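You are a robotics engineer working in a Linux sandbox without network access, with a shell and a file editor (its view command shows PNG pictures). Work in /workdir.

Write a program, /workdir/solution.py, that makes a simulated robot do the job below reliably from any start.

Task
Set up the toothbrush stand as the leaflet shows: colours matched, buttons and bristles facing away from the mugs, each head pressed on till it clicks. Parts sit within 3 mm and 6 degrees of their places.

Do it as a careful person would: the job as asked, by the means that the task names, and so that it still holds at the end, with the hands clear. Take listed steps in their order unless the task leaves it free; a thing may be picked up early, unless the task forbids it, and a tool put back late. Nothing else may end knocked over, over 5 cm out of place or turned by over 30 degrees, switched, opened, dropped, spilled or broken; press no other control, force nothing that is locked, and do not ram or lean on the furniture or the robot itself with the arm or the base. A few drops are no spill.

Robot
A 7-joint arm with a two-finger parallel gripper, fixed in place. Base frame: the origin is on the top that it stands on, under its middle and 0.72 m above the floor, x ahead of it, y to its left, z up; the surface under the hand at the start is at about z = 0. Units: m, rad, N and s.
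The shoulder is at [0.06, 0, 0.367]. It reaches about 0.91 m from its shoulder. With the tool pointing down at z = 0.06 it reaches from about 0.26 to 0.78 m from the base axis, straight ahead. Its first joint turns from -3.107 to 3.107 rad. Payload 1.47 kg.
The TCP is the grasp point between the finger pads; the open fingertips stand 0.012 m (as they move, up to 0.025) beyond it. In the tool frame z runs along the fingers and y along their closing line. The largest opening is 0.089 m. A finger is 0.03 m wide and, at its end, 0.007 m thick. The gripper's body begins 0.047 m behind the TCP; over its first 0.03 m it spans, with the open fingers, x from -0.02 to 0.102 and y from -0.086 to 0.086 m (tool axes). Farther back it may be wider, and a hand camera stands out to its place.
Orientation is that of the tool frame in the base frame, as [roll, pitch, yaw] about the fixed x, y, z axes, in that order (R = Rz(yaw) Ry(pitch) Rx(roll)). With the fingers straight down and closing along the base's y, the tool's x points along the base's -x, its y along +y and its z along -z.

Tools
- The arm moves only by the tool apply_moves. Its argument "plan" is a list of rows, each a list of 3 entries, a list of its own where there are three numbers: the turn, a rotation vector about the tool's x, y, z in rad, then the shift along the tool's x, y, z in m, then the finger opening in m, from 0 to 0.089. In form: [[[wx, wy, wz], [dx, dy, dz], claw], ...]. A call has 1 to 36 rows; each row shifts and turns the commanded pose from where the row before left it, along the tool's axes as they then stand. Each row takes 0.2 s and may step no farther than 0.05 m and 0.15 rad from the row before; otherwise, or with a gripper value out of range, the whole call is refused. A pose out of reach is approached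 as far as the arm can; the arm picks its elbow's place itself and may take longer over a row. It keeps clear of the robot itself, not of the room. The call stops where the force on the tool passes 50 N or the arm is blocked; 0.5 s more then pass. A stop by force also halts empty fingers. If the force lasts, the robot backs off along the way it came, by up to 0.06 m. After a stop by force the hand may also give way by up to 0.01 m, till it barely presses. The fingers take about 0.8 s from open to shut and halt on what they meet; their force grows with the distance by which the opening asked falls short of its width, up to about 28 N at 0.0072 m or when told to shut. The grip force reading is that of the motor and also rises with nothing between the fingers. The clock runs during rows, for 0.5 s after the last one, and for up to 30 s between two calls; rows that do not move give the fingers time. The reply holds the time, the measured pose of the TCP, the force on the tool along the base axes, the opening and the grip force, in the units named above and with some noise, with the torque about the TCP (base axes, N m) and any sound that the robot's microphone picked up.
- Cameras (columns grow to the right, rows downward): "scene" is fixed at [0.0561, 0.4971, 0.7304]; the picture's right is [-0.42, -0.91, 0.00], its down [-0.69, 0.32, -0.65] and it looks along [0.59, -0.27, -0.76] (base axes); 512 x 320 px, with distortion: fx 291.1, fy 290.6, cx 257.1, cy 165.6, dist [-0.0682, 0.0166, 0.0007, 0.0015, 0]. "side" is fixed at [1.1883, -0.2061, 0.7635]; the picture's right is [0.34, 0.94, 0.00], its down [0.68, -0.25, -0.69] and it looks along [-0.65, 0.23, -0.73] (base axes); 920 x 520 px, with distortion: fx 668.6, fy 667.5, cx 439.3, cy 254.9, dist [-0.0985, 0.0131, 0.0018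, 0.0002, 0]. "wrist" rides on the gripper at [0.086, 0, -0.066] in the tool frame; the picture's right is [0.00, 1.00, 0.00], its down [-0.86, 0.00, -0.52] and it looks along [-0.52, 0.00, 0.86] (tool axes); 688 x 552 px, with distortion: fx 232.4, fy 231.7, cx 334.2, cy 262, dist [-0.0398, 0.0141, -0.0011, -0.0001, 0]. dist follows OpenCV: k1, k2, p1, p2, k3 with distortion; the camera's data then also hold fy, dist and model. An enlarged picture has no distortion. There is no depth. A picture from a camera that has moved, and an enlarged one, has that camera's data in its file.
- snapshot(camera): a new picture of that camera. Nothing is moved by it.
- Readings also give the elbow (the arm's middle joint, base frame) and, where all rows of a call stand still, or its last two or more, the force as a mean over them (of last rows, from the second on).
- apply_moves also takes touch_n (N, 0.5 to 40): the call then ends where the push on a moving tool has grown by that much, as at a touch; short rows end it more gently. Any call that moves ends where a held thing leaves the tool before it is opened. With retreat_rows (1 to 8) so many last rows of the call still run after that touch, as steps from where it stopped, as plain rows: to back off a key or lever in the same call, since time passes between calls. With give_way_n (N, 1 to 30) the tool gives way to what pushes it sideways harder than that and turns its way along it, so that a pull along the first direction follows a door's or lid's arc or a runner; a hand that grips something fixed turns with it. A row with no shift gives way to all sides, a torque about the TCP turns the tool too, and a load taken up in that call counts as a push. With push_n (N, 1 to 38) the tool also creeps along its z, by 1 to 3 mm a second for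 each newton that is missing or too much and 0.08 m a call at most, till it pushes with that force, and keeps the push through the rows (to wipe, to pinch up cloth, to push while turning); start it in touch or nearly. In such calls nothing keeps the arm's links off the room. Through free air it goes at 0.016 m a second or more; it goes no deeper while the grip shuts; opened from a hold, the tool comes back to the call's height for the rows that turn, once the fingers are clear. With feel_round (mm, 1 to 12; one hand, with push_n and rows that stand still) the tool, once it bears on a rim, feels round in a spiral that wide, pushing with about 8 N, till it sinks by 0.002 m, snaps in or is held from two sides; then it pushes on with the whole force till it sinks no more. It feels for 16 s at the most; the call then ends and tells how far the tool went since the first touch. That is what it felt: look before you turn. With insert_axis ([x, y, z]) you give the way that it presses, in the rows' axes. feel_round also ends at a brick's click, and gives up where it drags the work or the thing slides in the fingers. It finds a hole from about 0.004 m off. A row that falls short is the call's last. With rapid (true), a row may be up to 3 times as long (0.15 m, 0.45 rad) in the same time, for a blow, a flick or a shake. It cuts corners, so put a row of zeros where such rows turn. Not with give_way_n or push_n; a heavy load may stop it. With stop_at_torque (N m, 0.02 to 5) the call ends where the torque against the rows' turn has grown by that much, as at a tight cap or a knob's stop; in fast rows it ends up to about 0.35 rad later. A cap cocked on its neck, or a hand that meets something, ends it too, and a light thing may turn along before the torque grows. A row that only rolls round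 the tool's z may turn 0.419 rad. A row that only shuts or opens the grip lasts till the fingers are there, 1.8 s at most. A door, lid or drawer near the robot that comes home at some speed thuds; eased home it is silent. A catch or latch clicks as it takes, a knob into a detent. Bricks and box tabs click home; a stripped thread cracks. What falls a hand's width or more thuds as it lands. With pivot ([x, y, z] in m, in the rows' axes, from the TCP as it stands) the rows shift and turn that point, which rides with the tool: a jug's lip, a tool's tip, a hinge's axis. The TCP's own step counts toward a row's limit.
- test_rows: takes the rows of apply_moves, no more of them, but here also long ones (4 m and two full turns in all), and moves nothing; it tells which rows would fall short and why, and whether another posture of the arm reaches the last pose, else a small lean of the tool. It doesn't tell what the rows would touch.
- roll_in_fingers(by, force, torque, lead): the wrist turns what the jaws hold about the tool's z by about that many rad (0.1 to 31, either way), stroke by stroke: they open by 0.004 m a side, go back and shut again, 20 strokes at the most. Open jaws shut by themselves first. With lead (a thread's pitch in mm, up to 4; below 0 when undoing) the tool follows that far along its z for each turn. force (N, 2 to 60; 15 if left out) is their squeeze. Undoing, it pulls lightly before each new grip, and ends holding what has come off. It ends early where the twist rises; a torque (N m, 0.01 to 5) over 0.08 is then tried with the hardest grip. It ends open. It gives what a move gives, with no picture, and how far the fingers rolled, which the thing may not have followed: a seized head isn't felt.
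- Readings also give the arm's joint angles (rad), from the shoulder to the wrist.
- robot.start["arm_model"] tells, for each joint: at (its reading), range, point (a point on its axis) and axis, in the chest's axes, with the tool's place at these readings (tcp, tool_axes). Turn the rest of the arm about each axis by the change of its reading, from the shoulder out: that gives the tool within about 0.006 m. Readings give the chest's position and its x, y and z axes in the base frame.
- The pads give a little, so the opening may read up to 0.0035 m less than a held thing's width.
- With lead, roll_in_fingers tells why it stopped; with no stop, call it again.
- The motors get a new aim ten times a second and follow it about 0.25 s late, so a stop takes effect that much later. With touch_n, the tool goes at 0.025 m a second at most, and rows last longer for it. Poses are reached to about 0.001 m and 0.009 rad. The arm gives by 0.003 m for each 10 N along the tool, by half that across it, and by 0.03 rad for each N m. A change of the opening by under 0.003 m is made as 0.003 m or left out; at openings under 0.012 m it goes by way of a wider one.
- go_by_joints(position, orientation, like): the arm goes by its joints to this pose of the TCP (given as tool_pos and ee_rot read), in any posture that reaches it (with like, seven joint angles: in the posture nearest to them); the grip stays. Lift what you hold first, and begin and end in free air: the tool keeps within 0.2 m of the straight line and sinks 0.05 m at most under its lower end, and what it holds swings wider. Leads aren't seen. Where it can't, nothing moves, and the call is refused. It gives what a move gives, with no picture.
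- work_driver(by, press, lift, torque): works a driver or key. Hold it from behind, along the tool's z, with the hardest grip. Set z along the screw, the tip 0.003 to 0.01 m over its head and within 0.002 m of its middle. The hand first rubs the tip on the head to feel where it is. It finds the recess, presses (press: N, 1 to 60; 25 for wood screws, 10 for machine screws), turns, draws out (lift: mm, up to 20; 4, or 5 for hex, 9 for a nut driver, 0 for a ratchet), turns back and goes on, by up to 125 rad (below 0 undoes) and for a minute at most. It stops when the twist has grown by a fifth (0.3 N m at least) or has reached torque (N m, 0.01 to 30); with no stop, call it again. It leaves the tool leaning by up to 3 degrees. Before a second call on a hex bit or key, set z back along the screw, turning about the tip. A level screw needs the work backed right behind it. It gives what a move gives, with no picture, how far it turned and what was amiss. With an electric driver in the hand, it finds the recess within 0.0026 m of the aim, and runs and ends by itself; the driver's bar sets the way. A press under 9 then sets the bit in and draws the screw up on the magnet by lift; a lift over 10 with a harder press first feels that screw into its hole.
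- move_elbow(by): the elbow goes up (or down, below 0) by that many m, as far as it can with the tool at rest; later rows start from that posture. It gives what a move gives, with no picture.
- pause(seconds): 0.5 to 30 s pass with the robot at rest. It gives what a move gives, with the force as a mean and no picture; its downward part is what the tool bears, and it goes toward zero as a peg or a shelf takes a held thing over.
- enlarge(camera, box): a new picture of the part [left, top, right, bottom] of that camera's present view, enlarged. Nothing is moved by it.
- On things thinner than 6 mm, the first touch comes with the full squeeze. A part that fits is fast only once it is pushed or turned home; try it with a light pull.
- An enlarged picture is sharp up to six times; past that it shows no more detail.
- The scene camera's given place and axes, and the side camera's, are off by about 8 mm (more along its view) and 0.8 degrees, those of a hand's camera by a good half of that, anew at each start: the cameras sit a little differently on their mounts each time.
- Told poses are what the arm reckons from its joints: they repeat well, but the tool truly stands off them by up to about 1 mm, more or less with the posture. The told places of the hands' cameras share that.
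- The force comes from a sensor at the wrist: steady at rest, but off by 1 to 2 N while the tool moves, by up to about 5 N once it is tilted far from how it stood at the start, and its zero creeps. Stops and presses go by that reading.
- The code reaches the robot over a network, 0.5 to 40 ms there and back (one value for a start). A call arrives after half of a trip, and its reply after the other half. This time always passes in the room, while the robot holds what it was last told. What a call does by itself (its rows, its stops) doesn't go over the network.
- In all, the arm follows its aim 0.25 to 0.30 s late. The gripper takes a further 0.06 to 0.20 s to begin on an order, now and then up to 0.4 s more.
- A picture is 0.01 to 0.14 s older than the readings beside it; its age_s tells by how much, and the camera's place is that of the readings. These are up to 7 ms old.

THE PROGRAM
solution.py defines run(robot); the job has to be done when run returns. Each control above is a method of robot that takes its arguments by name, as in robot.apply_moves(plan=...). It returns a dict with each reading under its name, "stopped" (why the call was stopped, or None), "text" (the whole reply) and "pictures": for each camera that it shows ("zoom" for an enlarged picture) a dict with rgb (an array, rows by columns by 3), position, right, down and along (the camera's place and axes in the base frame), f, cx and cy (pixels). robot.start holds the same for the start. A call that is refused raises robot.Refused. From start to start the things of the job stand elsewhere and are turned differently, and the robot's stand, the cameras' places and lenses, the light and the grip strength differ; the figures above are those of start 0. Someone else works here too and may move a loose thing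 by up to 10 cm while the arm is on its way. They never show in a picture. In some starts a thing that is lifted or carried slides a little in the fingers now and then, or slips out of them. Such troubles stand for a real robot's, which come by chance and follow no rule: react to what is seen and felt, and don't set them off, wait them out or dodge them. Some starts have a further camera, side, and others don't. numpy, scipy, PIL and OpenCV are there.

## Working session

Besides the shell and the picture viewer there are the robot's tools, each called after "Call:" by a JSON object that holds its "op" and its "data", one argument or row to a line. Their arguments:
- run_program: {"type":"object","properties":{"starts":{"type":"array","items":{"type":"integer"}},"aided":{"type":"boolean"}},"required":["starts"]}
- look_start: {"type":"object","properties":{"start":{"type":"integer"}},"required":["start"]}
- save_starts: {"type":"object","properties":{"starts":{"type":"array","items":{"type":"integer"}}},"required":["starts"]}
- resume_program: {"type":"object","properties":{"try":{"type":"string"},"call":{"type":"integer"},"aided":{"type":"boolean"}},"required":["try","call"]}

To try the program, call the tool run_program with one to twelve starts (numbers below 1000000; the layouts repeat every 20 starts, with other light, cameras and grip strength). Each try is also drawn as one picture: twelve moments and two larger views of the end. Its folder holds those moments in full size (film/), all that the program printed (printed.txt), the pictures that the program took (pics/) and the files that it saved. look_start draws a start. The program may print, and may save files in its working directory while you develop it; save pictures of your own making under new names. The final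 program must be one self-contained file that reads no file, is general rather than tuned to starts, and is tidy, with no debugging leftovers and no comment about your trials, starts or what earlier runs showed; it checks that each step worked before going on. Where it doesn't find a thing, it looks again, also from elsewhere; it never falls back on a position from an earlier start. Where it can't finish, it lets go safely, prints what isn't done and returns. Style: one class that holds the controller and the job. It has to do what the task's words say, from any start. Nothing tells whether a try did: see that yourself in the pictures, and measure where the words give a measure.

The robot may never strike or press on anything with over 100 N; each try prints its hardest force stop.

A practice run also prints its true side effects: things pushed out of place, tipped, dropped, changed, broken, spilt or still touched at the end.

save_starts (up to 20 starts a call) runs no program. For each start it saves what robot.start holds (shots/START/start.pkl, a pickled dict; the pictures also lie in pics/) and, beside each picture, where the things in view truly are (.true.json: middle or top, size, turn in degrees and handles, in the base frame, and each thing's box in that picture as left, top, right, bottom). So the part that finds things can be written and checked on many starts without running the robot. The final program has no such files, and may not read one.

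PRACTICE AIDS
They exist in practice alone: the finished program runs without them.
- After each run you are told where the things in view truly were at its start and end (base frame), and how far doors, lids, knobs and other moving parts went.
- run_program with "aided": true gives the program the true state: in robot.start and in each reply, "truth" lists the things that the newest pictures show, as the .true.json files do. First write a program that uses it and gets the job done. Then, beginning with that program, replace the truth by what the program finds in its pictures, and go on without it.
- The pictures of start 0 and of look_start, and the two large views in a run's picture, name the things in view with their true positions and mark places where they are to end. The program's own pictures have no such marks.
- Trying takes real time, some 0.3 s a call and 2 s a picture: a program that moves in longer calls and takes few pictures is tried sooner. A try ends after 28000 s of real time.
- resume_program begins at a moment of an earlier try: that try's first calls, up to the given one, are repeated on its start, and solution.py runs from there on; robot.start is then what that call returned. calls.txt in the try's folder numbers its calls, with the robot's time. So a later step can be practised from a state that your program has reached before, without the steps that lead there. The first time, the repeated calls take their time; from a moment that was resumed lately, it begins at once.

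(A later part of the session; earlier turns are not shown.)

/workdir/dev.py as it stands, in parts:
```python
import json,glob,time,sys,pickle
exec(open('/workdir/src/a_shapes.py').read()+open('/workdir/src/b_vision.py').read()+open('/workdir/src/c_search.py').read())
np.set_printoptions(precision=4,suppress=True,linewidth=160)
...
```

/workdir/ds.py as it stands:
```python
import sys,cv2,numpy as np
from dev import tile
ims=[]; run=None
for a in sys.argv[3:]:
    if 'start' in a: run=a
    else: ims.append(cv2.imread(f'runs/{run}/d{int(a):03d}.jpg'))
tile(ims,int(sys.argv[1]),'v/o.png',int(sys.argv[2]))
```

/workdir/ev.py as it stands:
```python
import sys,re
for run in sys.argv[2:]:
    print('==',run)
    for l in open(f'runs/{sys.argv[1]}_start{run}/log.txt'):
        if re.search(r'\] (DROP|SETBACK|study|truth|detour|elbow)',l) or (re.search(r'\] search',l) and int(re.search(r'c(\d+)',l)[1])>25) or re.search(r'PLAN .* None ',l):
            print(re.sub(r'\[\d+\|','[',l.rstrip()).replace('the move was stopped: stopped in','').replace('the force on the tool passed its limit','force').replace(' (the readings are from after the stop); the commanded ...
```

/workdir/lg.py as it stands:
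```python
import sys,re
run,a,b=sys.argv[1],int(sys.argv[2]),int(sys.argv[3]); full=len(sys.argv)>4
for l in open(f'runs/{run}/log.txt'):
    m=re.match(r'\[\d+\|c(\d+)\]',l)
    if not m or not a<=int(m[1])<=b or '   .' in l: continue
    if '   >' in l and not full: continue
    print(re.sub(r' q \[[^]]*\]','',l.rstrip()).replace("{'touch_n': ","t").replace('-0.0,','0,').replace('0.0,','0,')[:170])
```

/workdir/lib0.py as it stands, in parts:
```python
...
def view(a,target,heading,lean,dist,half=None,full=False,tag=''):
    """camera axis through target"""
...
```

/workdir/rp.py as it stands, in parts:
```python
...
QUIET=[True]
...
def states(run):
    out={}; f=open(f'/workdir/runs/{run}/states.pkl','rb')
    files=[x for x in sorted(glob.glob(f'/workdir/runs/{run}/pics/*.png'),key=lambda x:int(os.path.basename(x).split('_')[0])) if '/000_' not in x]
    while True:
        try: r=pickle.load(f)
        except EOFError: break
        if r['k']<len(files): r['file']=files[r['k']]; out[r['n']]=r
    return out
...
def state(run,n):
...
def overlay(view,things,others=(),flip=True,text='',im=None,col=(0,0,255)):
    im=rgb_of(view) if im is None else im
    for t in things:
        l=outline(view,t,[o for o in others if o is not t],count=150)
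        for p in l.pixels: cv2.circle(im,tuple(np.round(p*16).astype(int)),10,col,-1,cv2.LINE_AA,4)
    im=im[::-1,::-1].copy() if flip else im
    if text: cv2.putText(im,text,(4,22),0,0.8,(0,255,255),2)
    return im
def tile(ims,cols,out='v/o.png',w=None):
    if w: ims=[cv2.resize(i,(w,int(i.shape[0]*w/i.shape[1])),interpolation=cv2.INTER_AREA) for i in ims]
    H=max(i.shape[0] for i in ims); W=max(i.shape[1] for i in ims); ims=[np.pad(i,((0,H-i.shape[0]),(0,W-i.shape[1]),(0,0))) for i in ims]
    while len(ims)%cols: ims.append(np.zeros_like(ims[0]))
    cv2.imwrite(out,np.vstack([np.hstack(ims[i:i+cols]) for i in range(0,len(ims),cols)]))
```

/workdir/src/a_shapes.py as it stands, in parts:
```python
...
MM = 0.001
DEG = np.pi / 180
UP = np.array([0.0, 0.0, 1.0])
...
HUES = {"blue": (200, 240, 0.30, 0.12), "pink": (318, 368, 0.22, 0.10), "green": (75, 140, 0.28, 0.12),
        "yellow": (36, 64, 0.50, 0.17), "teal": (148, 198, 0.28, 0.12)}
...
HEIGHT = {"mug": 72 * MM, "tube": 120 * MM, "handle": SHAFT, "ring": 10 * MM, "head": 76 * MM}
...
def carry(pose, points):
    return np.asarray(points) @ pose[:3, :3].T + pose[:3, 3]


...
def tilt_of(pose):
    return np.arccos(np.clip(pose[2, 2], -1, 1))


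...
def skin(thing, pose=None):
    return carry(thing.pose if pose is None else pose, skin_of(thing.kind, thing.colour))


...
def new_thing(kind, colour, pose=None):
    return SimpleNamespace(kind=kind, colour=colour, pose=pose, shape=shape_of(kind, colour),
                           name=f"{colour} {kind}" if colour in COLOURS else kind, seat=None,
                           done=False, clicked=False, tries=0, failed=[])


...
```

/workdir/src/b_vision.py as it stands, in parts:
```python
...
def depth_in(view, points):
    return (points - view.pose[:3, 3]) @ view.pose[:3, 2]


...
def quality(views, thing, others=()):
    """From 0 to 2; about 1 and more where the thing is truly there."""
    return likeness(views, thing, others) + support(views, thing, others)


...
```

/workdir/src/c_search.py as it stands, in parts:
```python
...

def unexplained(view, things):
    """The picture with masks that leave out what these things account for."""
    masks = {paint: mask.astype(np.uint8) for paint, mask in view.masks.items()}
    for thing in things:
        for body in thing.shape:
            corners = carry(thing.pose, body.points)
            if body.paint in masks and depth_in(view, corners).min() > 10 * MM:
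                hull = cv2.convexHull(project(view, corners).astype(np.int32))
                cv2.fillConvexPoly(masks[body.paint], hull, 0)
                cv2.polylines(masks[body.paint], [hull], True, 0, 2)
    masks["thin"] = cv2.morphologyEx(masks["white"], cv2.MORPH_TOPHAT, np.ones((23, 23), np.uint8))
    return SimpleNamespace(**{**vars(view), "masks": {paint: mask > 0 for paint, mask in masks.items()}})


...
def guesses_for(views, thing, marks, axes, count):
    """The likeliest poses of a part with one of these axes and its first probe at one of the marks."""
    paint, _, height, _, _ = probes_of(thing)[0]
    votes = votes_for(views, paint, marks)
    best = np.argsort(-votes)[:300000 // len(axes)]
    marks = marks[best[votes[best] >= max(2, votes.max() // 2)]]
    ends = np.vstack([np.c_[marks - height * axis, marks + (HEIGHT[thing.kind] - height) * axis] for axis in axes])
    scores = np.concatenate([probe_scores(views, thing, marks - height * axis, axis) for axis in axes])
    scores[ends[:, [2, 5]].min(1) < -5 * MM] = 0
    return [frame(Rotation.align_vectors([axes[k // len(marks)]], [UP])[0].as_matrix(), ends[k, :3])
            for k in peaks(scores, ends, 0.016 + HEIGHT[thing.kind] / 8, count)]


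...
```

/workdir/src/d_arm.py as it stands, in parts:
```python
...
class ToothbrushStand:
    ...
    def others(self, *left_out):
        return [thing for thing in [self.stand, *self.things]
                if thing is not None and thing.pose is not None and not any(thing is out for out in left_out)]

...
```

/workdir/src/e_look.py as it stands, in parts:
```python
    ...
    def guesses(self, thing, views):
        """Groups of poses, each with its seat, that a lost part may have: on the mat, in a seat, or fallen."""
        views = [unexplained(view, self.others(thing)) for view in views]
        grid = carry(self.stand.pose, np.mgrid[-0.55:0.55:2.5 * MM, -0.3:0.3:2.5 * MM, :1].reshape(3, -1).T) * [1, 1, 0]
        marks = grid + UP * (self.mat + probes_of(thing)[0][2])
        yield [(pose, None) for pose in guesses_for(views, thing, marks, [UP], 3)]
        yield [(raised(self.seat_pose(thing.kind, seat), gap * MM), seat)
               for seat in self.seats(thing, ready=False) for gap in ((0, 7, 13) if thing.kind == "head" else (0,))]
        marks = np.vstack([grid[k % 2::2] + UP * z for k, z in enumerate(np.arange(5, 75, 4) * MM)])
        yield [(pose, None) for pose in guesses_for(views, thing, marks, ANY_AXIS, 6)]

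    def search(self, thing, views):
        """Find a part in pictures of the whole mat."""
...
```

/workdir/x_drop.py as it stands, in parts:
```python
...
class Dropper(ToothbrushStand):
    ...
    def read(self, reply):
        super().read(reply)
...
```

```bash
cd /workdir; python3 lg.py 015_start307 274 297 f; python3 ds.py 4 400 015_start307 195 277 280 284 286 288 293
```

```text
[495|c274] study tube 1.65 (654.9,-177.2,25.6) yaw 170.5 tilt 98.5 lowest 0.004221547623186297
[495|c274] truth stand-up toothpaste [0.647, -0.235, 0.017] -8.0 98
[495|c274] PLAN tube None 1.1 lean -1.0 heading 271 (650,-295.0,8.0) yaw 170.5 tilt 0.0
[500|c275]   > 14  [0.6482, -0.2176, 0.1964] F [-0.3, -0.4, -0.8] w 0.048 0.0
[502|c276]   > 7  [0.6484, -0.2183, 0.0899] F [0, -0.3, -0.8] w 0.048 0.0
[502|c277] sight tube 1.35 (654.8,-177.5,25.3) yaw 171.2 tilt 97.2 d[0, -0.3, -0.3] r[-1.3, -0.3, 0.1]
[503|c278]   > 2  [0.6486, -0.2183, 0.0889] F [0.1, -0.3, -1.0] w 0.048 0.1
[506|c279]   > 15 t5} [0.6485, -0.2179, 0.0356] F [0.2, -0.1, 0.4] w 0.048 0.1
[506|c280] sight tube 0.83 (655.1,-177.5,25.1) yaw 170.6 tilt 97.8 d[0.3, 0, -0.2] r[0.6, 0.4, 0.1]
[507|c281]   > 2  [0.6487, -0.2183, 0.0352] F [0, -0.2, 1.3] w 0.048 0.0
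[509|c282]   > 3  [0.6483, -0.2193, 0.0367] F [-1.4, -0.6, 4.9] w 0.0293 27.9
[511|c283]   > 5  [0.6484, -0.2181, 0.0565] F [0, -0.2, -1.3] w 0.0288 28.2
[511|c284] load tube 0.92 0.92 (653.7,-176.7,45.1) yaw 171.1 tilt 97.7 change d[0.4, 1.4, -0.5] r[-0.2, 0.1, -0.4]
[518|c285]   > 27  [0.6542, -0.278, 0.076] F [0.8, 1.8, 0.0] w 0.0288 28.2
[518|c285] elbow 0.06789120355597122
[519|c286] load tube 1.01 1.01 (651.0,-294.8,34.5) yaw 170.6 tilt 0.2 change d[-1.6, 0.1, 0.6] r[0, -0.2, 0.0]
[522|c287]   > 6  [0.6528, -0.2786, 0.0549] F [0.7, 1.7, 0.5] w 0.0288 27.9
[522|c288] load tube 0.91 0.91 (649.4,-295.4,13.5) yaw 170.7 tilt 0.1 change d[0.4, 0.1, 0.3] r[0, 0.1, -0.0]
[524|c289]   > 3  [0.6535, -0.2781, 0.0523] F [1.0, 1.8, 0.3] w 0.0288 27.6
[526|c290]   > 6 t4} [0.6535, -0.2784, 0.0495] F [0.9, 1.9, 0.9] w 0.0293 27.5 stopped in row 6: TOUCH
[526|c290] entry d[0, -0.2, 0.1] r[0, 0, 0.0]
[526|c290] down d[0, -0.2, 0.1] r[0, 0, 0.0]
[528|c291]   > 3  [0.6536, -0.2784, 0.0495] F [0.9, 1.6, 0.6] w 0.0415 0.1
[531|c292]   > 14  [0.6531, -0.2787, 0.1746] F [1.2, 1.8, 0.3] w 0.0415 0.4
[531|c293] sight tube 0.72 (649.4,-296.8,8.0) yaw 166.3 tilt 0.0 d[-0.6, -1.7, 0.0] r[0, 0, -4.3]
[531|c293] PLAN tube cup 0.3 lean -0.0 heading 0 (364.6,16.8,26.0) yaw -45.4 tilt 0.0
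[536|c294]   > 21  [0.6497, -0.2952, 0.2068] F [0.2, 0.4, -1.0] w 0.0384 12.4
[536|c296] SETBACK the tube is not where it was
[539|c297]   > 11  [0.6501, -0.2948, 0.2999] F [0.4, 0.5, -0.7] w 0.0384 12.2
```

View /workdir/v/o.png

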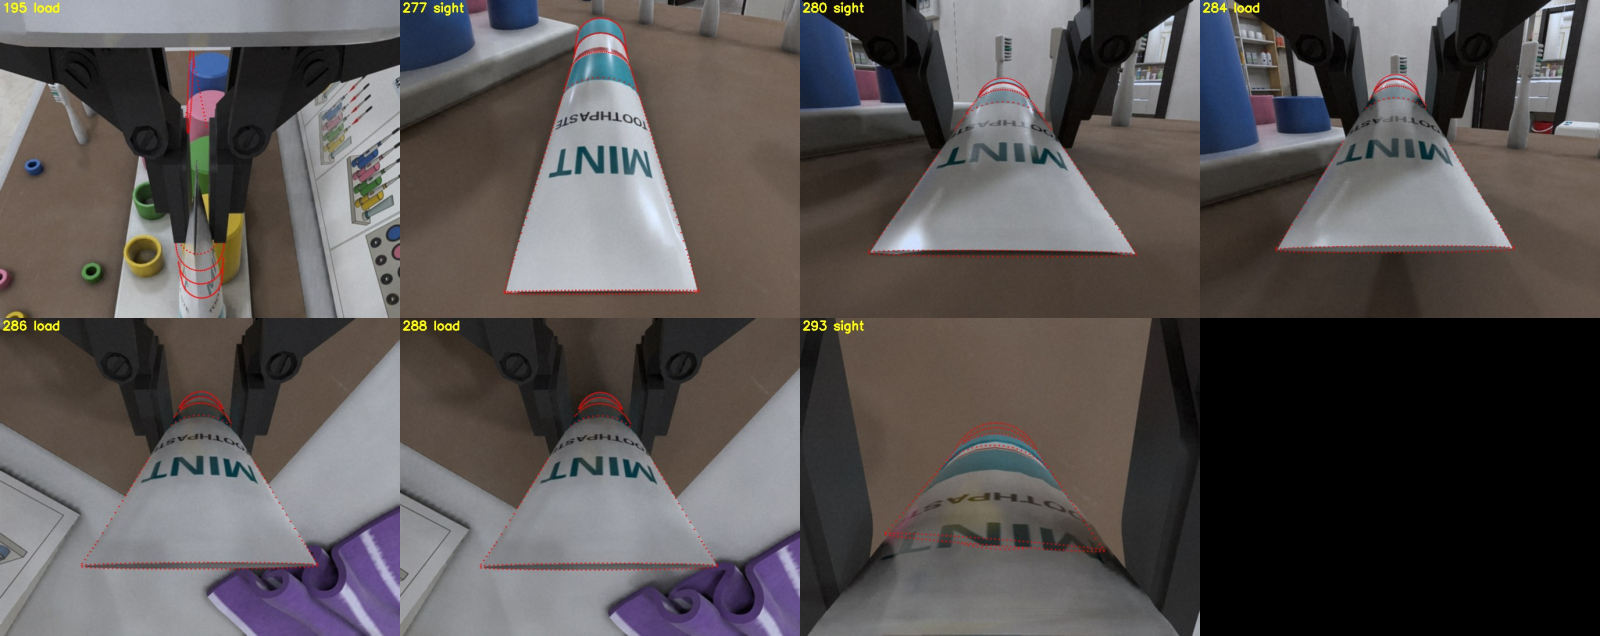

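```bash
cd /workdir; python3 - <<'E'
import re,glob,numpy as np,collections
sc=collections.defaultdict(list)
for d in sorted(glob.glob('runs/01[1-4]_start*')):
    try: L=open(d+'/log.txt').read().splitlines()
    except: continue
    k=0
    for l in L:
        if '] PLAN' in l: k=0
        m=re.match(r'\[(\d+)\|c(\d+)\] load (?:\w+ )?(mug|tube|handle|ring|head) ([\d.]+) ([\d.]+) .*change d\[(.*?)\] r\[(.*?)\]',l)
        if m:
            k+=1
            dd=np.array(eval(m[6])); r=np.array(eval(m[7]))
            if d>='runs/013': sc[m[3]].append(float(m[5]))
            if np.linalg.norm(dd)>3.5: print(d,m[1],m[2],m[3],'load#',k,m[4],m[5],dd,r)
for k,v in sc.items(): print(k,len(v),np.percentile(v,[0,1,5,25,50]).round(2))
E
```

```text
runs/014_start205 316 183 handle load# 2 1.64 1.64 [ 0.6 -0.7  3.6] [0.5 0.3 2.4]
runs/014_start208 309 179 handle load# 1 0.26 1.52 [-0.3  2.1 21.1] [-1.8 -0.9 -8.6]
runs/014_start212 346 209 handle load# 1 0.53 1.35 [ 1.6  0.3 12.5] [-0.3 -0.4 -0.1]
mug 157 [1.23 1.3  1.46 1.65 1.71]
tube 36 [1.21 1.22 1.24 1.31 1.42]
handle 158 [1.35 1.41 1.52 1.59 1.62]
ring 155 [1.27 1.32 1.43 1.54 1.6 ]
head 227 [0.84 0.87 0.93 1.1  1.2 ]
```

```bash
cd /workdir; for d in runs/014_start2*; do echo $d $(tail -1 $d/log.txt | cut -c1-14) $(grep -c SETBACK $d/log.txt) $(grep SETBACK $d/log.txt | head -3 | cut -d']' -f2 | cut -c9-60 | tr '\n' ';'); done; cat runs/014_start201/printed.txt | head -20; ls runs/014_start201 | grep -v '^d[0-9]'
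```

```text
runs/014_start201 [892|c568] sti 0
runs/014_start203 [820|c508] sti 0
runs/014_start204 [995|c586] sti 9 the blue mug is not where it was; the pink ring is not where it was; the pink ring is not where it was;
runs/014_start205 [816|c507] sti 0
runs/014_start206 [874|c540] sti 2 the fingers did not close on the pink ring as they ; the pink ring is not where it was;
runs/014_start207 [792|c488] sti 0
runs/014_start208 [824|c511] sti 0
runs/014_start209 [858|c524] sti 1 the pink mug is not where it was;
runs/014_start210 [820|c518] sti 0
runs/014_start212 [798|c512] sti 0
runs/014_start218 [842|c514] sti 0
The stand is set up.
calls.txt
film
film.png
log.txt
pics
printed.txt
solution.py
states.pkl
```

```bash
cd /workdir; python3 ev.py 015 302 | head -70 | cut -c1-130
```

```text
== 302
[c45] SETBACK the green mug is not where it was
[c62] search green mug None 2.02 (386.6,-563.7,8.0) yaw 0.0 tilt 0.0
[c71] DROP pink mug (263.3,-344.6,108.4) yaw 29.6 tilt 0.0
[c72] SETBACK the pink mug slipped out of the fingers
[c90] search pink mug None 0.75 None
[c90] truth pink tooth mug [0.278, -0.323, 0.067] -78.0 11
[c126] search pink mug None 1.74 (182.2,-254.5,37.6) yaw -39.2 tilt 102.7
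[c134] study pink mug 1.77 (181.8,-255.2,39.0) yaw -39.4 tilt 102.8 lowest -0.0003715735281810753
[c134] truth pink tooth mug [0.149, -0.265, 0.031] 131.0 103
[c155] PLAN blue handle None 0.6 lean 0.3 heading 80 (410.0,-220.0,8.0) yaw 90.0 tilt 0.0
[c165] DROP blue handle (232.1,-119.5,59.8) yaw 93.8 tilt 0.2
[c167] SETBACK  row 3: force at 50 N
[c178] PLAN green handle None 0.1 lean 0.1 heading 80 (395.0,-190.0,8.0) yaw 90.0 tilt 0.0
[c198] PLAN green handle None 0.0 lean -0.0 heading 90 (410.0,-235.0,8.0) yaw 90.0 tilt 0.0
[c201] SETBACK the blue handle is not where it was
[c218] search pink mug None 0.97 (181.9,-267.6,37.9) yaw 14.6 tilt 103.8
[c226] study pink mug 1.44 (181.7,-267.3,38.9) yaw 15.2 tilt 103.1 lowest -0.0007565789380243604
[c226] search green mug None 1.85 (182.4,-402.0,38.4) yaw -31.6 tilt 103.9
[c235] study green mug 1.72 (182.4,-401.8,39.6) yaw -31.5 tilt 103.8 lowest -0.0008282567748307199
[c235] search yellow mug None 1.69 (205.3,-231.8,44.4) yaw 4.3 tilt 89.8
[c244] study yellow mug 1.73 (205.3,-232.1,44.9) yaw 4.1 tilt 90.1 lowest 0.01657858114632451
[c244] search blue handle None 0.75 None
[c244] truth blue toothbrush handle [0.355, -0.314, 0.039] 81.0 90
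[c244] truth pink tooth mug [0.148, -0.272, 0.031] 142.0 103
[c244] truth green tooth mug [0.153, -0.384, 0.031] 58.0 104
[c244] truth yellow tooth mug [0.208, -0.268, 0.045] 7.0 90
[c244] PLAN pink mug None 4.2 lean 0.8 heading 172 (397.4,-536.7,47.7) yaw 30.2 tilt 103.1
[c250] SETBACK the pink mug is not where it was
[c267] search pink mug None 1.52 (182.1,-267.7,38.5) yaw 14.2 tilt 104.3
[c275] study pink mug 1.73 (181.9,-267.4,39.6) yaw 15.0 tilt 103.8 lowest -0.0009213816185358603
[c275] search blue handle None 0.75 None
[c275] truth blue toothbrush handle [0.355, -0.314, 0.039] 81.0 90
[c275] truth pink tooth mug [0.148, -0.272, 0.031] 142.0 103
[c275] truth green tooth mug [0.153, -0.384, 0.031] 58.0 104
[c275] truth yellow tooth mug [0.208, -0.268, 0.045] 7.0 90
[c275] PLAN pink mug None 4.3 lean 0.8 heading 172 (397.3,-536.7,48.5) yaw 30.0 tilt 103.8
[c281] SETBACK the pink mug is not where it was
[c298] search pink mug None 1.2 (182.0,-268.0,38.5) yaw 15.6 tilt 104.4
[c306] study pink mug 1.72 (181.9,-267.3,38.9) yaw 17.1 tilt 103.1 lowest -0.0008875491234216978
[c306] search blue handle None 0.75 None
[c306] truth blue toothbrush handle [0.355, -0.314, 0.039] 81.0 90
[c306] truth pink tooth mug [0.148, -0.272, 0.031] 142.0 103
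[c306] truth green tooth mug [0.153, -0.384, 0.031] 58.0 104
[c306] truth yellow tooth mug [0.208, -0.268, 0.045] 7.0 90
[c306] PLAN pink mug None 4.2 lean 0.8 heading 170 (397.4,-536.6,47.8) yaw 32.1 tilt 103.1
[c312] SETBACK the pink mug is not where it was
[c329] search pink mug None 1.03 (178.2,-262.8,28.6) yaw -21.6 tilt 84.1
[c337] study pink mug 1.68 (181.8,-267.3,38.8) yaw -33.4 tilt 103.1 lowest -0.0009193888809275741
[c337] search blue handle None 0.75 None
[c337] truth blue toothbrush handle [0.355, -0.314, 0.039] 81.0 90
[c337] truth pink tooth mug [0.148, -0.272, 0.031] 142.0 103
[c337] truth green tooth mug [0.153, -0.384, 0.031] 58.0 104
[c337] truth yellow tooth mug [0.208, -0.268, 0.045] 7.0 90
[c337] PLAN pink mug None 4.2 lean 0.8 heading 221 (397.4,-536.6,47.7) yaw -18.4 tilt 103.1
[c343] SETBACK the pink mug is not where it was
[c360] search pink mug None 1.34 (167.6,-269.0,33.6) yaw 0.1 tilt 106.7
[c368] study pink mug 1.76 (181.7,-267.4,39.2) yaw 1.6 tilt 103.4 lowest -0.0006816214312161811
[c368] search blue handle None 0.75 None
[c368] truth blue toothbrush handle [0.355, -0.314, 0.039] 81.0 90
[c368] truth pink tooth mug [0.148, -0.272, 0.031] 142.0 103
[c368] truth green tooth mug [0.153, -0.384, 0.031] 58.0 104
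[c368] truth yellow tooth mug [0.208, -0.268, 0.045] 7.0 90
[c368] PLAN pink mug None 4.2 lean 0.8 heading 186 (397.4,-536.7,47.9) yaw 16.6 tilt 103.4
[c374] SETBACK the pink mug is not where it was
[c375] PLAN green mug None 3.5 lean 1.5 heading 180 (398.9,-541.6,48.5) yaw 13.5 tilt 103.8
[c396] PLAN green mug None 1.4 lean -1.1 heading 0 (320.0,-535.0,8.0) yaw -149.7 tilt 0.0
[c400] PLAN green mug None 0.7 lean 1.0 heading 181 (275.0,-550.0,8.0) yaw 13.0 tilt 0.0
[c412] elbow 0.05488717385733222
[c421] PLAN yellow mug None 3.1 lean -1.1 heading 90 (470.0,-355.0,8.0) yaw -55.9 tilt 0.0
```

```bash
cd /workdir; cat > sr.py <<'E'
from rp import *
def tour_views(run,n):
    S=states(run); ns=[k for k in sorted(S) if k<=n][::-1]; out=[]; last=None
    for k in ns:
        if last is not None and last-k>2: break
        last=k
        if 'wrist' in S[k]['file']: out.append(k)
        if len(out)==6: break
    return [state(run,k)[1] for k in out[::-1]]
def colours(run):
    return tuple(re.findall(r'search (\w+) mug',open(f'runs/{run}/log.txt').read())[:4])
def job_at(run,n):
    S=states(run); k=min(k for k in S if k>n); j,_=state(run,k); j.stand=new_thing('stand',colours(run),j.stand.pose); j.held=None
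    return j
if __name__=='__main__':
    run,n,name=sys.argv[1],int(sys.argv[2]),sys.argv[3]
    views=tour_views(run,n); j=job_at(run,n); print([v.n for v in views])
    t=next(t for t in j.things if t.name==name and (t.pose is None or name!='head'))
    QUIET[0]=None; t.pose=None; t.seat=None; t0=time.time(); j.search(t,views); print(time.time()-t0)
    tile([overlay(v,[t] if t.pose is not None else [],j.others(t)) for v in views],3,w=560)
E
python3 sr.py 015_start302 90 "pink mug"
```

```text
[76, 79, 81, 84, 87, 90]
  .    cand pink mug None 0.63 (273.8,-314.6,8.0) yaw -0.0 tilt 0.0
  .    cand pink mug None 0.52 (291.7,-310.3,8.0) yaw -0.0 tilt 0.0
  .    cand pink mug None 0.39 (249.4,-320.9,8.0) yaw 0.0 tilt 0.0
  .    cand pink mug pink 0.51 (260.7,-342.0,26.8) yaw 90.0 tilt 2.7
  .    cand pink mug None 0.49 (291.6,-322.9,92.0) yaw -2.5 tilt 123.4
  .    cand pink mug None 0.42 (283.2,-336.2,92.2) yaw 1.9 tilt 125.1
  .    cand pink mug None 0.41 (305.6,-307.7,66.6) yaw 7.5 tilt 92.6
  .    cand pink mug None 0.52 (262.5,-312.5,96.4) yaw 18.4 tilt 126.3
  .    cand pink mug None 0.43 (292.4,-333.3,89.2) yaw -9.4 tilt 108.2
  .    cand pink mug None 0.35 (247.6,-326.3,94.3) yaw 22.4 tilt 122.8
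search pink mug None 0.75 None
2.8896994590759277
```

View /workdir/v/o.png

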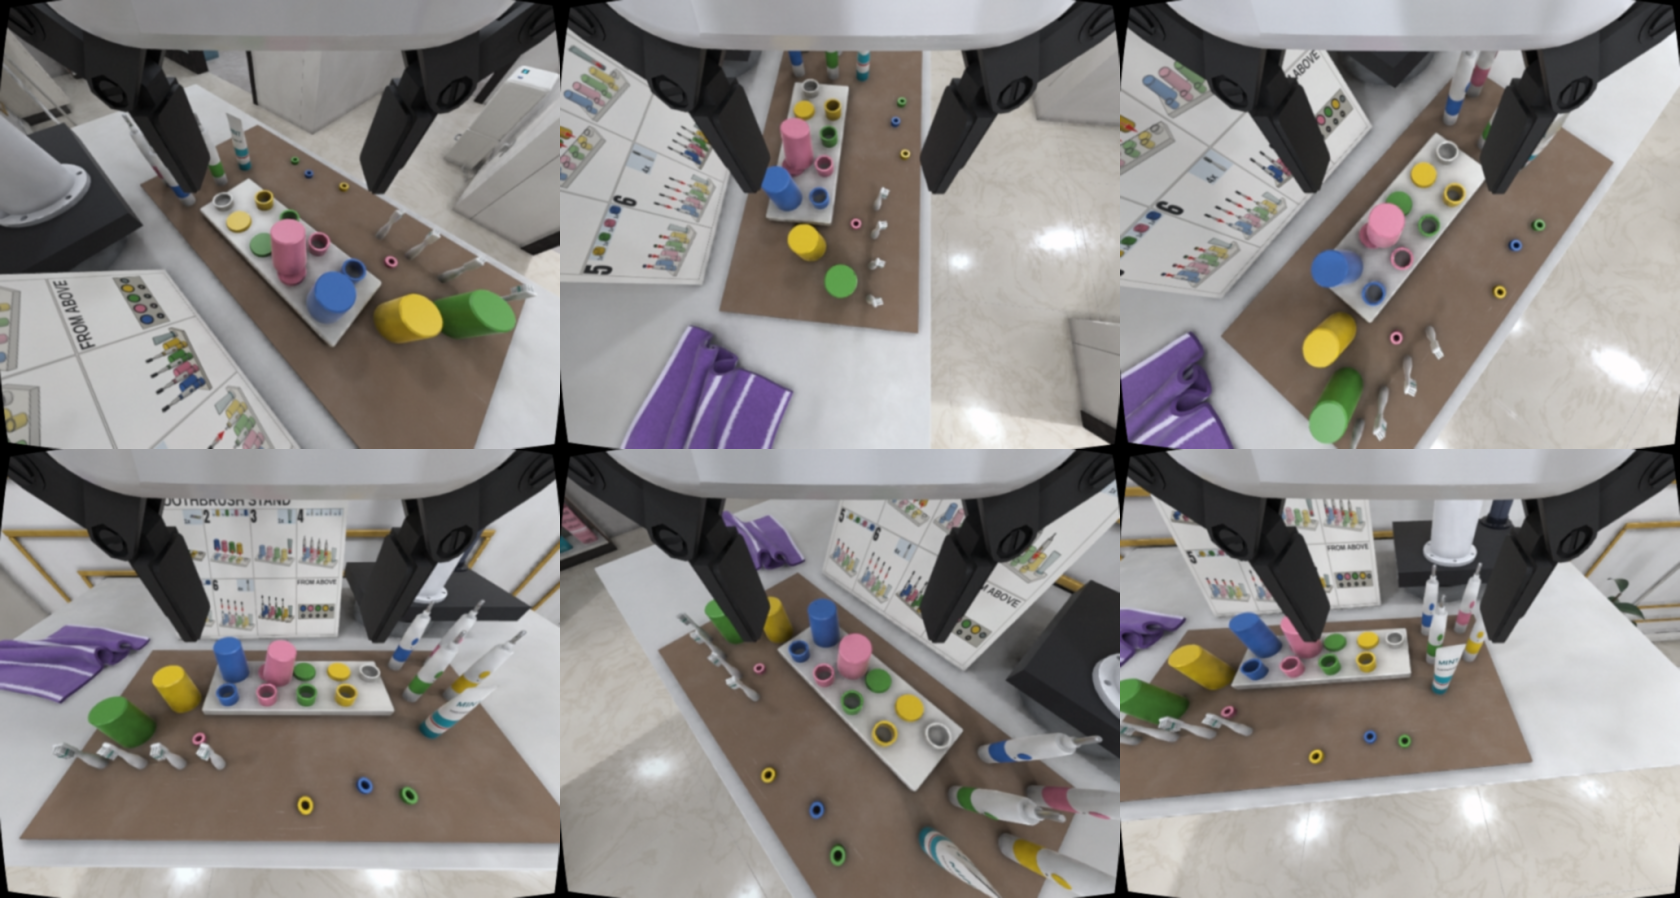

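```bash
cd /workdir; cat > sb.py <<'E'
from sr import *
def cases():
    seen=set(); out=[]
    for d in sorted(glob.glob('runs/015_start*')):
        run=d[5:]; L=open(d+'/log.txt').read().splitlines(); lastsearch={}
        for l in L:
            m=re.match(r'\[\d+\|c(\d+)\] (.*)',l)
            if not m: continue
            n=int(m[1])
            if n>900: break
            if m[2].startswith('still there') or m[2].startswith('cal'): tourend=n
            t=re.match(r'truth (.*?) (\[.*\]) (\S+) (\S+)',m[2])
            if t:
                c=np.array(eval(t[2])); w=t[1].split()
                name='tube' if 'toothpaste' in t[1] else 'head' if 'head' in t[1] else w[0]+' '+('mug' if 'mug' in t[1] else 'handle' if 'handle' in t[1] else 'ring' if 'ring' in t[1] else '?')
                key=(run,name,tuple((c/0.02).round()))
                if key not in seen and c[2]>-0.02 and '?' not in name: seen.add(key); out.append((run,tourend,n,name,c,float(t[4])))
    return out
if __name__=='__main__':
    C=cases(); print(len(C)); part=int(sys.argv[1]); only=sys.argv[2:] 
    for i,(run,n0,n,name,c,tilt) in enumerate(C):
        if (only and str(i) not in only) or (not only and i%2!=part): continue
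        try: views=tour_views(run,n0); j=job_at(run,n)
        except ValueError: continue
        cand=[t for t in j.things if t.name==name]
        t=min(cand,key=lambda t:0.03 if t.pose is None else np.linalg.norm(skin(t).mean(0)-c))
        t.pose=None; t.seat=None; t0=time.time(); QUIET[0]=None if only else True; j.search(t,views)
        err=None if t.pose is None else np.linalg.norm(carry(t.pose,UP*HEIGHT[t.kind]/2)-c)*1e3
        print(i,run,n0,name,c,tilt,'MISS' if err is None else f"{'BAD' if err>10 else 'ok'} err {err:.0f} tilt {tilt_of(t.pose)/DEG:.0f} q {quality(views,t,j.others(t)):.2f}",f'{time.time()-t0:.1f}s',flush=True)
        if only: tile([overlay(v,[t] if t.pose is not None else [],j.others(t)) for v in views],3,w=560)
E
(python3 sb.py 0 > d1.txt 2>&1 & python3 sb.py 1 > d2.txt 2>&1; wait); sort -n d1.txt d2.txt | sed 's/015_start//'
```

```text
0 302 90 pink mug [ 0.278 -0.323  0.067] 11.0 MISS 3.3s
1 302 126 pink mug [ 0.149 -0.265  0.031] 103.0 ok err 1 tilt 103 q 1.74 3.2s
2 302 218 blue handle [ 0.355 -0.314  0.039] 90.0 MISS 6.6s
3 302 218 pink mug [ 0.148 -0.272  0.031] 103.0 ok err 2 tilt 104 q 1.81 3.2s
4 302 218 green mug [ 0.153 -0.384  0.031] 104.0 ok err 1 tilt 104 q 1.85 2.9s
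5 302 218 yellow mug [ 0.208 -0.268  0.045] 90.0 ok err 1 tilt 90 q 1.69 2.7s
6 302 624 tube [ 0.464 -0.236  0.02 ] 94.0 ok err 1 tilt 94 q 1.71 5.3s
7 305 250 blue handle [0.457 0.156 0.034] 80.0 ok err 1 tilt 80 q 1.62 6.4s
8 305 250 green ring [0.464 0.161 0.014] 10.0 BAD err 334 tilt 74 q 1.12 2.0s
9 305 303 blue handle [0.558 0.167 0.022] 90.0 ok err 2 tilt 89 q 1.69 7.6s
10 307 70 green mug [0.527 0.097 0.035] 93.0 ok err 1 tilt 93 q 1.81 2.8s
11 307 266 tube [ 0.647 -0.235  0.017] 98.0 ok err 3 tilt 98 q 1.75 6.1s
12 307 313 tube [ 0.737 -0.347  0.015] 104.0 ok err 4 tilt 103 q 1.42 6.3s
13 307 631 head [ 0.591 -0.08   0.028] 66.0 ok err 1 tilt 65 q 1.09 10.9s
14 311 275 green handle [ 0.618 -0.164  0.022] 90.0 ok err 2 tilt 90 q 1.81 6.4s
15 311 390 green ring [0.551 0.157 0.013] 180.0 ok err 0 tilt 0 q 1.82 0.1s
16 311 652 green ring [0.463 0.074 0.153] 180.0 ok err 1 tilt 0 q 1.59 0.2s
17 313 114 yellow mug [ 0.682 -0.21   0.035] 93.0 ok err 2 tilt 94 q 1.54 3.0s
18 313 380 pink handle [0.502 0.062 0.022] 90.0 BAD err 68 tilt 90 q 0.86 6.7s
19 313 416 pink handle [ 0.527 -0.039  0.03 ] 83.0 ok err 1 tilt 83 q 1.54 7.1s
20 314 180 tube [0.484 0.154 0.019] 100.0 ok err 0 tilt 100 q 1.75 5.5s
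21 314 227 tube [0.593 0.104 0.019] 100.0 ok err 1 tilt 100 q 1.65 5.7s
22 314 296 tube [0.422 0.155 0.021] 93.0 ok err 1 tilt 93 q 1.68 5.3s
23 314 418 blue handle [0.604 0.025 0.031] 90.0 ok err 1 tilt 90 q 1.60 6.4s
24 314 418 tube [0.511 0.124 0.017] 98.0 ok err 1 tilt 98 q 1.70 5.4s
25 315 180 tube [ 0.613 -0.351  0.019] 100.0 ok err 2 tilt 100 q 1.70 5.7s
26 315 243 tube [ 0.538 -0.347  0.019] 100.0 ok err 2 tilt 100 q 1.62 5.4s
27 315 314 tube [ 0.775 -0.389  0.014] 103.0 ok err 3 tilt 103 q 1.43 5.4s
28 315 518 tube [ 0.775 -0.39   0.014] 103.0 ok err 2 tilt 103 q 1.45 4.8s
29 317 173 tube [0.564 0.076 0.017] 98.0 ok err 2 tilt 98 q 1.68 4.7s
30 317 409 green handle [0.567 0.193 0.022] 90.0 ok err 2 tilt 90 q 1.45 7.0s
31 319 113 yellow mug [ 0.648 -0.188  0.035] 93.0 ok err 2 tilt 93 q 1.44 2.9s
32 319 212 tube [0.483 0.126 0.019] 100.0 ok err 2 tilt 100 q 1.66 5.7s
33 319 301 tube [0.428 0.159 0.017] 98.0 ok err 2 tilt 97 q 1.61 4.7s
34
34
```

```bash
cd /workdir; python3 sb.py 0 2 18 | cut -c1-110; python3 lg.py 015_start313 380 400 | cut -c1-140; python3 sb.py 0 2 >/dev/null
```

```text
34
  .    cand blue handle None 0.5 (323.9,-307.2,8.0) yaw -24.3 tilt 0.0
  .    cand blue handle None 0.4 (72.3,-368.7,8.0) yaw 98.0 tilt 0.0
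  .    cand blue handle blue 0.42 (327.5,-414.7,25.0) yaw 135.2 tilt 1.2
  .    cand blue handle None 0.3 (62.8,-393.6,60.2) yaw 55.5 tilt 113.2
  .    cand blue handle None 0.26 (83.1,-328.2,23.4) yaw 44.1 tilt 53.3
  .    cand blue handle None 0.32 (68.4,-320.5,52.8) yaw 39.6 tilt 75.5
  .    cand blue handle None 0.35 (62.3,-389.4,48.5) yaw 20.9 tilt 93.3
  .    cand blue handle None 0.29 (106.8,-324.5,38.7) yaw 13.2 tilt 68.2
  .    cand blue handle None 0.29 (90.2,-321.4,56.8) yaw 28.1 tilt 89.6
search blue handle None 0.75 None
2 015_start302 218 blue handle [ 0.355 -0.314  0.039] 90.0 MISS 6.1s
  .    cand pink handle None 0.3 (526.1,81.9,8.0) yaw -2.0 tilt 0.0
  .    cand pink handle None 0.41 (278.4,-251.7,8.0) yaw 79.3 tilt 0.0
  .    cand pink handle None 0.3 (190.9,-194.6,8.0) yaw 71.5 tilt 0.0
  .    cand pink handle pink 0.47 (510.1,-117.6,26.0) yaw -129.1 tilt 2.1
  .    cand pink handle None 0.82 (496.1,57.5,19.6) yaw 165.8 tilt 88.6
  .    cand pink handle None 0.59 (496.1,57.4,19.8) yaw 36.8 tilt 88.4
  .    cand pink handle None 0.36 (498.3,74.4,7.6) yaw 65.0 tilt 63.6
  .    cand pink handle None 0.38 (505.4,65.0,21.4) yaw 76.8 tilt 89.8
  .    cand pink handle None 0.43 (503.0,63.2,20.9) yaw 124.5 tilt 89.5
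  .    cand pink handle None 0.86 (496.0,56.9,21.2) yaw 125.1 tilt 90.1
search pink handle None 0.86 (496.0,56.9,21.2) yaw 125.1 tilt 90.1
18 015_start313 380 pink handle [0.502 0.062 0.022] 90.0 BAD err 68 tilt 90 q 0.86 6.7s
[674|c380] still there blue mug 1.61 d[0.1, 0.4, -0.3] r[0.1, 0.1, -0.0]
[674|c380] still there pink mug 1.77 d[-0.1, 1.4, -0.8] r[0.1, 0.1, -0.0]
[674|c380] still there green mug 1.57 d[0.8, 1.0, -0.5] r[-0.2, -0.1, 0.0]
[674|c380] still there yellow mug 1.82 d[0.4, 1.6, -0.3] r[-0.2, -0.1, 0.0]
[674|c380] still there blue handle 1.54 d[-0.1, 0, -0.7] r[0.1, 0, -0.0]
[674|c380] still there green handle 1.53 d[-0.2, 0.4, 0.2] r[-0.1, 0, -0.0]
[674|c380] still there yellow handle 1.56 d[0.3, 0.4, 0.3] r[-0.2, 0, -0.0]
[674|c380] still there blue ring 1.78 d[-0.1, 0, 0.1] r[0, 0, 0.0]
[674|c380] still there pink ring 1.52 d[-0.1, -0.1, 0.3] r[0, 0, 0.0]
[674|c380] still there green ring 1.83 d[0.2, -0.1, 0.6] r[0, 0, -0.0]
[674|c380] still there yellow ring 1.62 d[0, 0, 0.3] r[0, 0, 0.0]
[674|c380] still there tube 1.15 d[0.7, 0.2, -0.4] r[-0.3, -0.3, -0.0]
[674|c380] still there head 1.53 d[0.1, -0.1, -0.8] r[0, 0.1, -0.0]
[674|c380] still there head 1.03 d[-0.7, 0.5, -0.9] r[0.1, -0.2, 0.0]
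[674|c380] still there head 1.14 d[0.3, -0.4, -1.3] r[0.1, 0.1, -0.0]
[674|c380] still there head 1.26 d[-1.2, -1.4, -1.5] r[0.3, -0.1, 0.0]
[674|c380] search pink handle None 0.86 (496.0,56.9,21.2) yaw 125.1 tilt 90.1
[699|c388] study pink handle 0.77 (494.8,56.7,20.8) yaw 85.3 tilt 90.0 lowest 0.0071480635467267226
[699|c388] truth pink toothbrush handle [0.502, 0.062, 0.022] 131.0 90
[699|c388] PLAN pink handle None 1.6 lean -0.9 heading 135 (665.0,-220,8.0) yaw 115.3 tilt 0.0
[708|c391] sight pink handle 0.98 (495.0,56.4,20.3) yaw 85.5 tilt 90.4 d[0.2, -0.3, -0.5] r[-0.2, 0.3, 0.2]
[712|c394] sight pink handle 0.31 (493.6,55.3,22.6) yaw 89.7 tilt 91.8 d[-1.4, -1.1, 2.3] r[2.1, 3.6, 0.1]
[715|c397] load pink handle 0.22 0.22 (494.8,56.2,42.4) yaw 85.5 tilt 90.4 change d[0, 0, -0.0] r[0, 0, -0.0]
[720|c398] SETBACK the pink handle slipped out of the fingers
```

View /workdir/v/o.png

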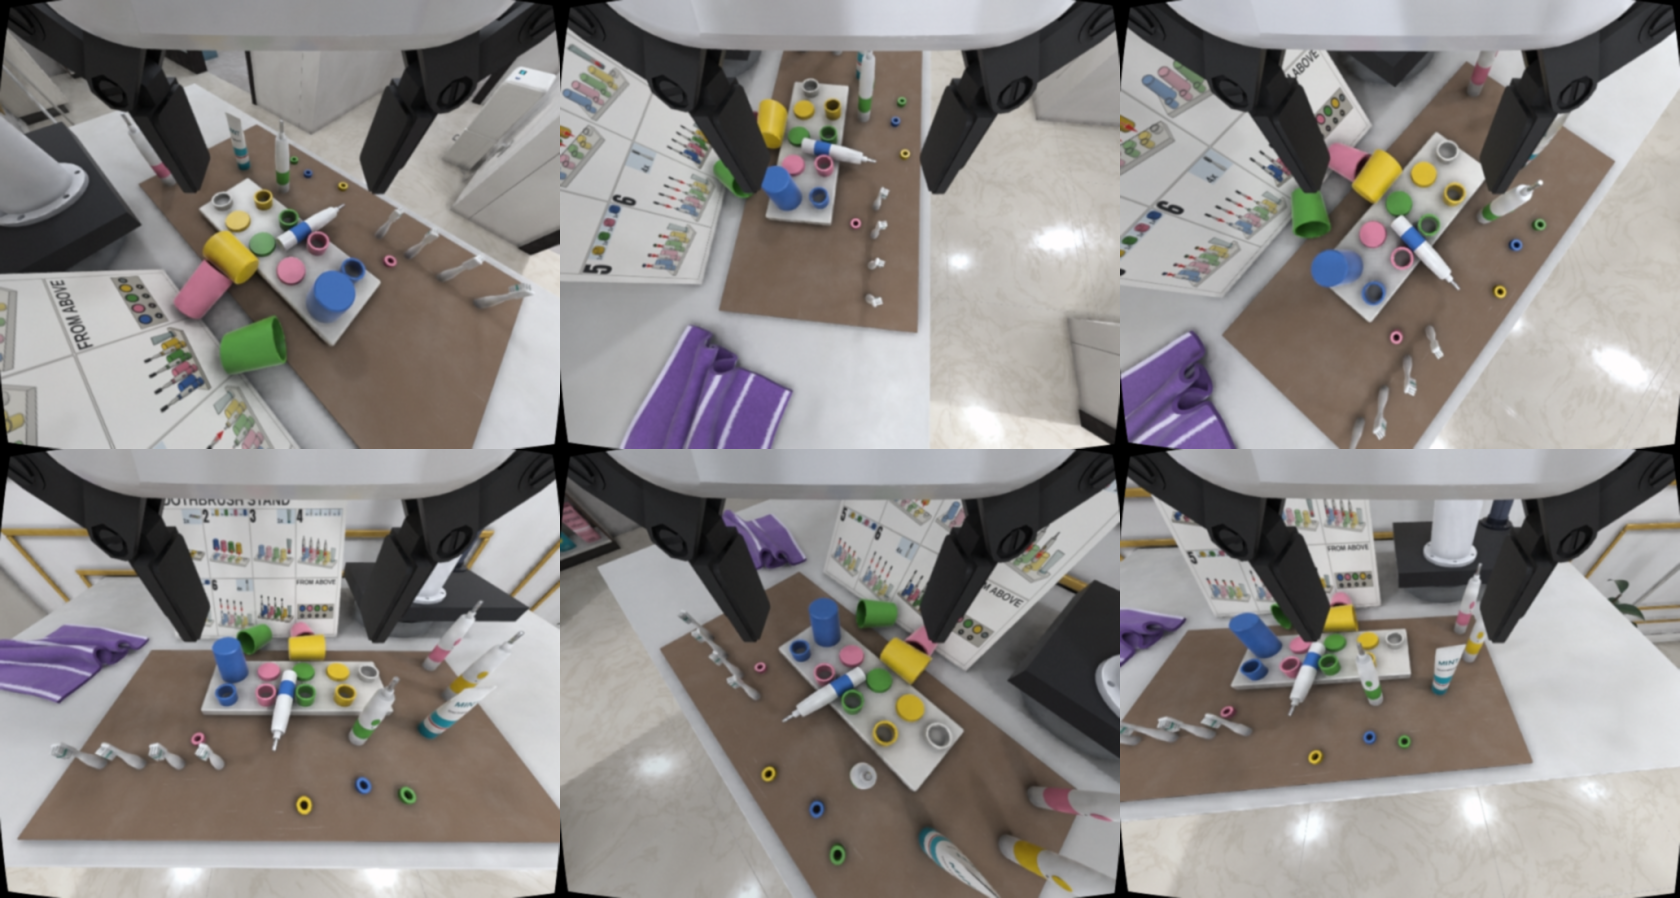

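```bash
cd /workdir; cp -r src src_015; python3 - <<'E'
import re
p='src/c_search.py'; s=open(p).read()
s=s.replace('''def unexplained(view, things):
    """The picture with masks that leave out what these things account for."""
    masks = {paint: mask.astype(np.uint8) for paint, mask in view.masks.items()}
    for thing in things:
        for body in thing.shape:
            corners = carry(thing.pose, body.points)
            if body.paint in masks and depth_in(view, corners).min() > 10 * MM:
''','''def unexplained(view, things, paints):
    """The picture with masks that leave out what these things account for of these paints."""
    masks = {paint: mask.astype(np.uint8) for paint, mask in view.masks.items()}
    for thing in things:
        for body in thing.shape:
            corners = carry(thing.pose, body.points)
            if body.paint in paints and depth_in(view, corners).min() > 10 * MM:
''')
s=s.replace('''    best = np.argsort(-votes)[:300000 // len(axes)]
    marks = marks[best[votes[best] >= max(2, votes.max() // 2)]]
''','''    best = np.argsort(-votes - np.random.default_rng(0).uniform(0, 2, len(votes)))[:500000 // len(axes)]
    marks = marks[best[votes[best] >= max(2, votes.max() // 2)]]
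''')
open(p,'w').write(s)
p='src/e_look.py'; s=open(p).read()
s=s.replace('''        views = [unexplained(view, self.others(thing)) for view in views]
''','''        views = [unexplained(view, self.others(thing), ("white",) if thing.kind == "head" else HUES) for view in views]
''')
open(p,'w').write(s)
E
(python3 sb.py 0 > d1.txt 2>&1 & python3 sb.py 1 > d2.txt 2>&1; wait); sort -n d1.txt d2.txt | sed 's/015_start//' | awk '{ $4="";$5=""; print}' | cut -c1-100
```

```text
0 302 90   [ 0.278 -0.323 0.067] 11.0 MISS 4.0s
1 302 126   [ 0.149 -0.265 0.031] 103.0 ok err 1 tilt 103 q 1.74 4.0s
2 302 218   [ 0.355 -0.314 0.039] 90.0 ok err 1 tilt 90 q 1.50 6.8s
3 302 218   [ 0.148 -0.272 0.031] 103.0 ok err 2 tilt 104 q 1.81 3.7s
4 302 218   [ 0.153 -0.384 0.031] 104.0 ok err 1 tilt 104 q 1.85 4.2s
5 302 218   [ 0.208 -0.268 0.045] 90.0 ok err 0 tilt 90 q 1.69 3.6s
6 302 624   0.464 -0.236 0.02 ] 94.0 ok err 1 tilt 94 q 1.71 5.8s
7 305 250   [0.457 0.156 0.034] 80.0 ok err 1 tilt 80 q 1.62 6.9s
8 305 250   [0.464 0.161 0.014] 10.0 BAD err 334 tilt 74 q 1.12 2.3s
9 305 303   [0.558 0.167 0.022] 90.0 ok err 2 tilt 89 q 1.69 7.3s
10 307 70   [0.527 0.097 0.035] 93.0 ok err 1 tilt 93 q 1.81 4.2s
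11 307 266   0.647 -0.235 0.017] 98.0 ok err 3 tilt 98 q 1.75 6.0s
12 307 313   0.737 -0.347 0.015] 104.0 ok err 4 tilt 103 q 1.42 6.3s
13 307 631   0.591 -0.08 0.028] 66.0 ok err 1 tilt 65 q 1.09 13.1s
14 311 275   [ 0.618 -0.164 0.022] 90.0 ok err 2 tilt 90 q 1.81 7.7s
15 311 390   [0.551 0.157 0.013] 180.0 ok err 0 tilt 0 q 1.82 0.2s
16 311 652   [0.463 0.074 0.153] 180.0 ok err 1 tilt 0 q 1.59 0.2s
17 313 114   [ 0.682 -0.21 0.035] 93.0 ok err 2 tilt 94 q 1.54 4.7s
18 313 380   [0.502 0.062 0.022] 90.0 ok err 1 tilt 90 q 1.56 9.1s
19 313 416   [ 0.527 -0.039 0.03 ] 83.0 ok err 1 tilt 83 q 1.54 7.8s
20 314 180   0.154 0.019] 100.0 ok err 0 tilt 100 q 1.75 6.1s
21 314 227   0.104 0.019] 100.0 ok err 1 tilt 100 q 1.65 6.2s
22 314 296   0.155 0.021] 93.0 ok err 1 tilt 93 q 1.68 5.5s
23 314 418   [0.604 0.025 0.031] 90.0 ok err 1 tilt 90 q 1.59 7.0s
24 314 418   0.124 0.017] 98.0 ok err 1 tilt 98 q 1.70 5.7s
25 315 180   0.613 -0.351 0.019] 100.0 ok err 2 tilt 100 q 1.70 5.4s
26 315 243   0.538 -0.347 0.019] 100.0 ok err 2 tilt 100 q 1.64 5.9s
27 315 314   0.775 -0.389 0.014] 103.0 ok err 3 tilt 103 q 1.43 5.2s
28 315 518   0.775 -0.39 0.014] 103.0 ok err 2 tilt 103 q 1.45 5.5s
29 317 173   0.076 0.017] 98.0 ok err 2 tilt 98 q 1.69 5.2s
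30 317 409   [0.567 0.193 0.022] 90.0 ok err 2 tilt 90 q 1.45 6.6s
31 319 113   [ 0.648 -0.188 0.035] 93.0 ok err 2 tilt 93 q 1.44 3.7s
32 319 212   0.126 0.019] 100.0 ok err 2 tilt 100 q 1.66 6.3s
33 319 301   0.159 0.017] 98.0 ok err 2 tilt 97 q 1.61 5.2s
34    
34    
```

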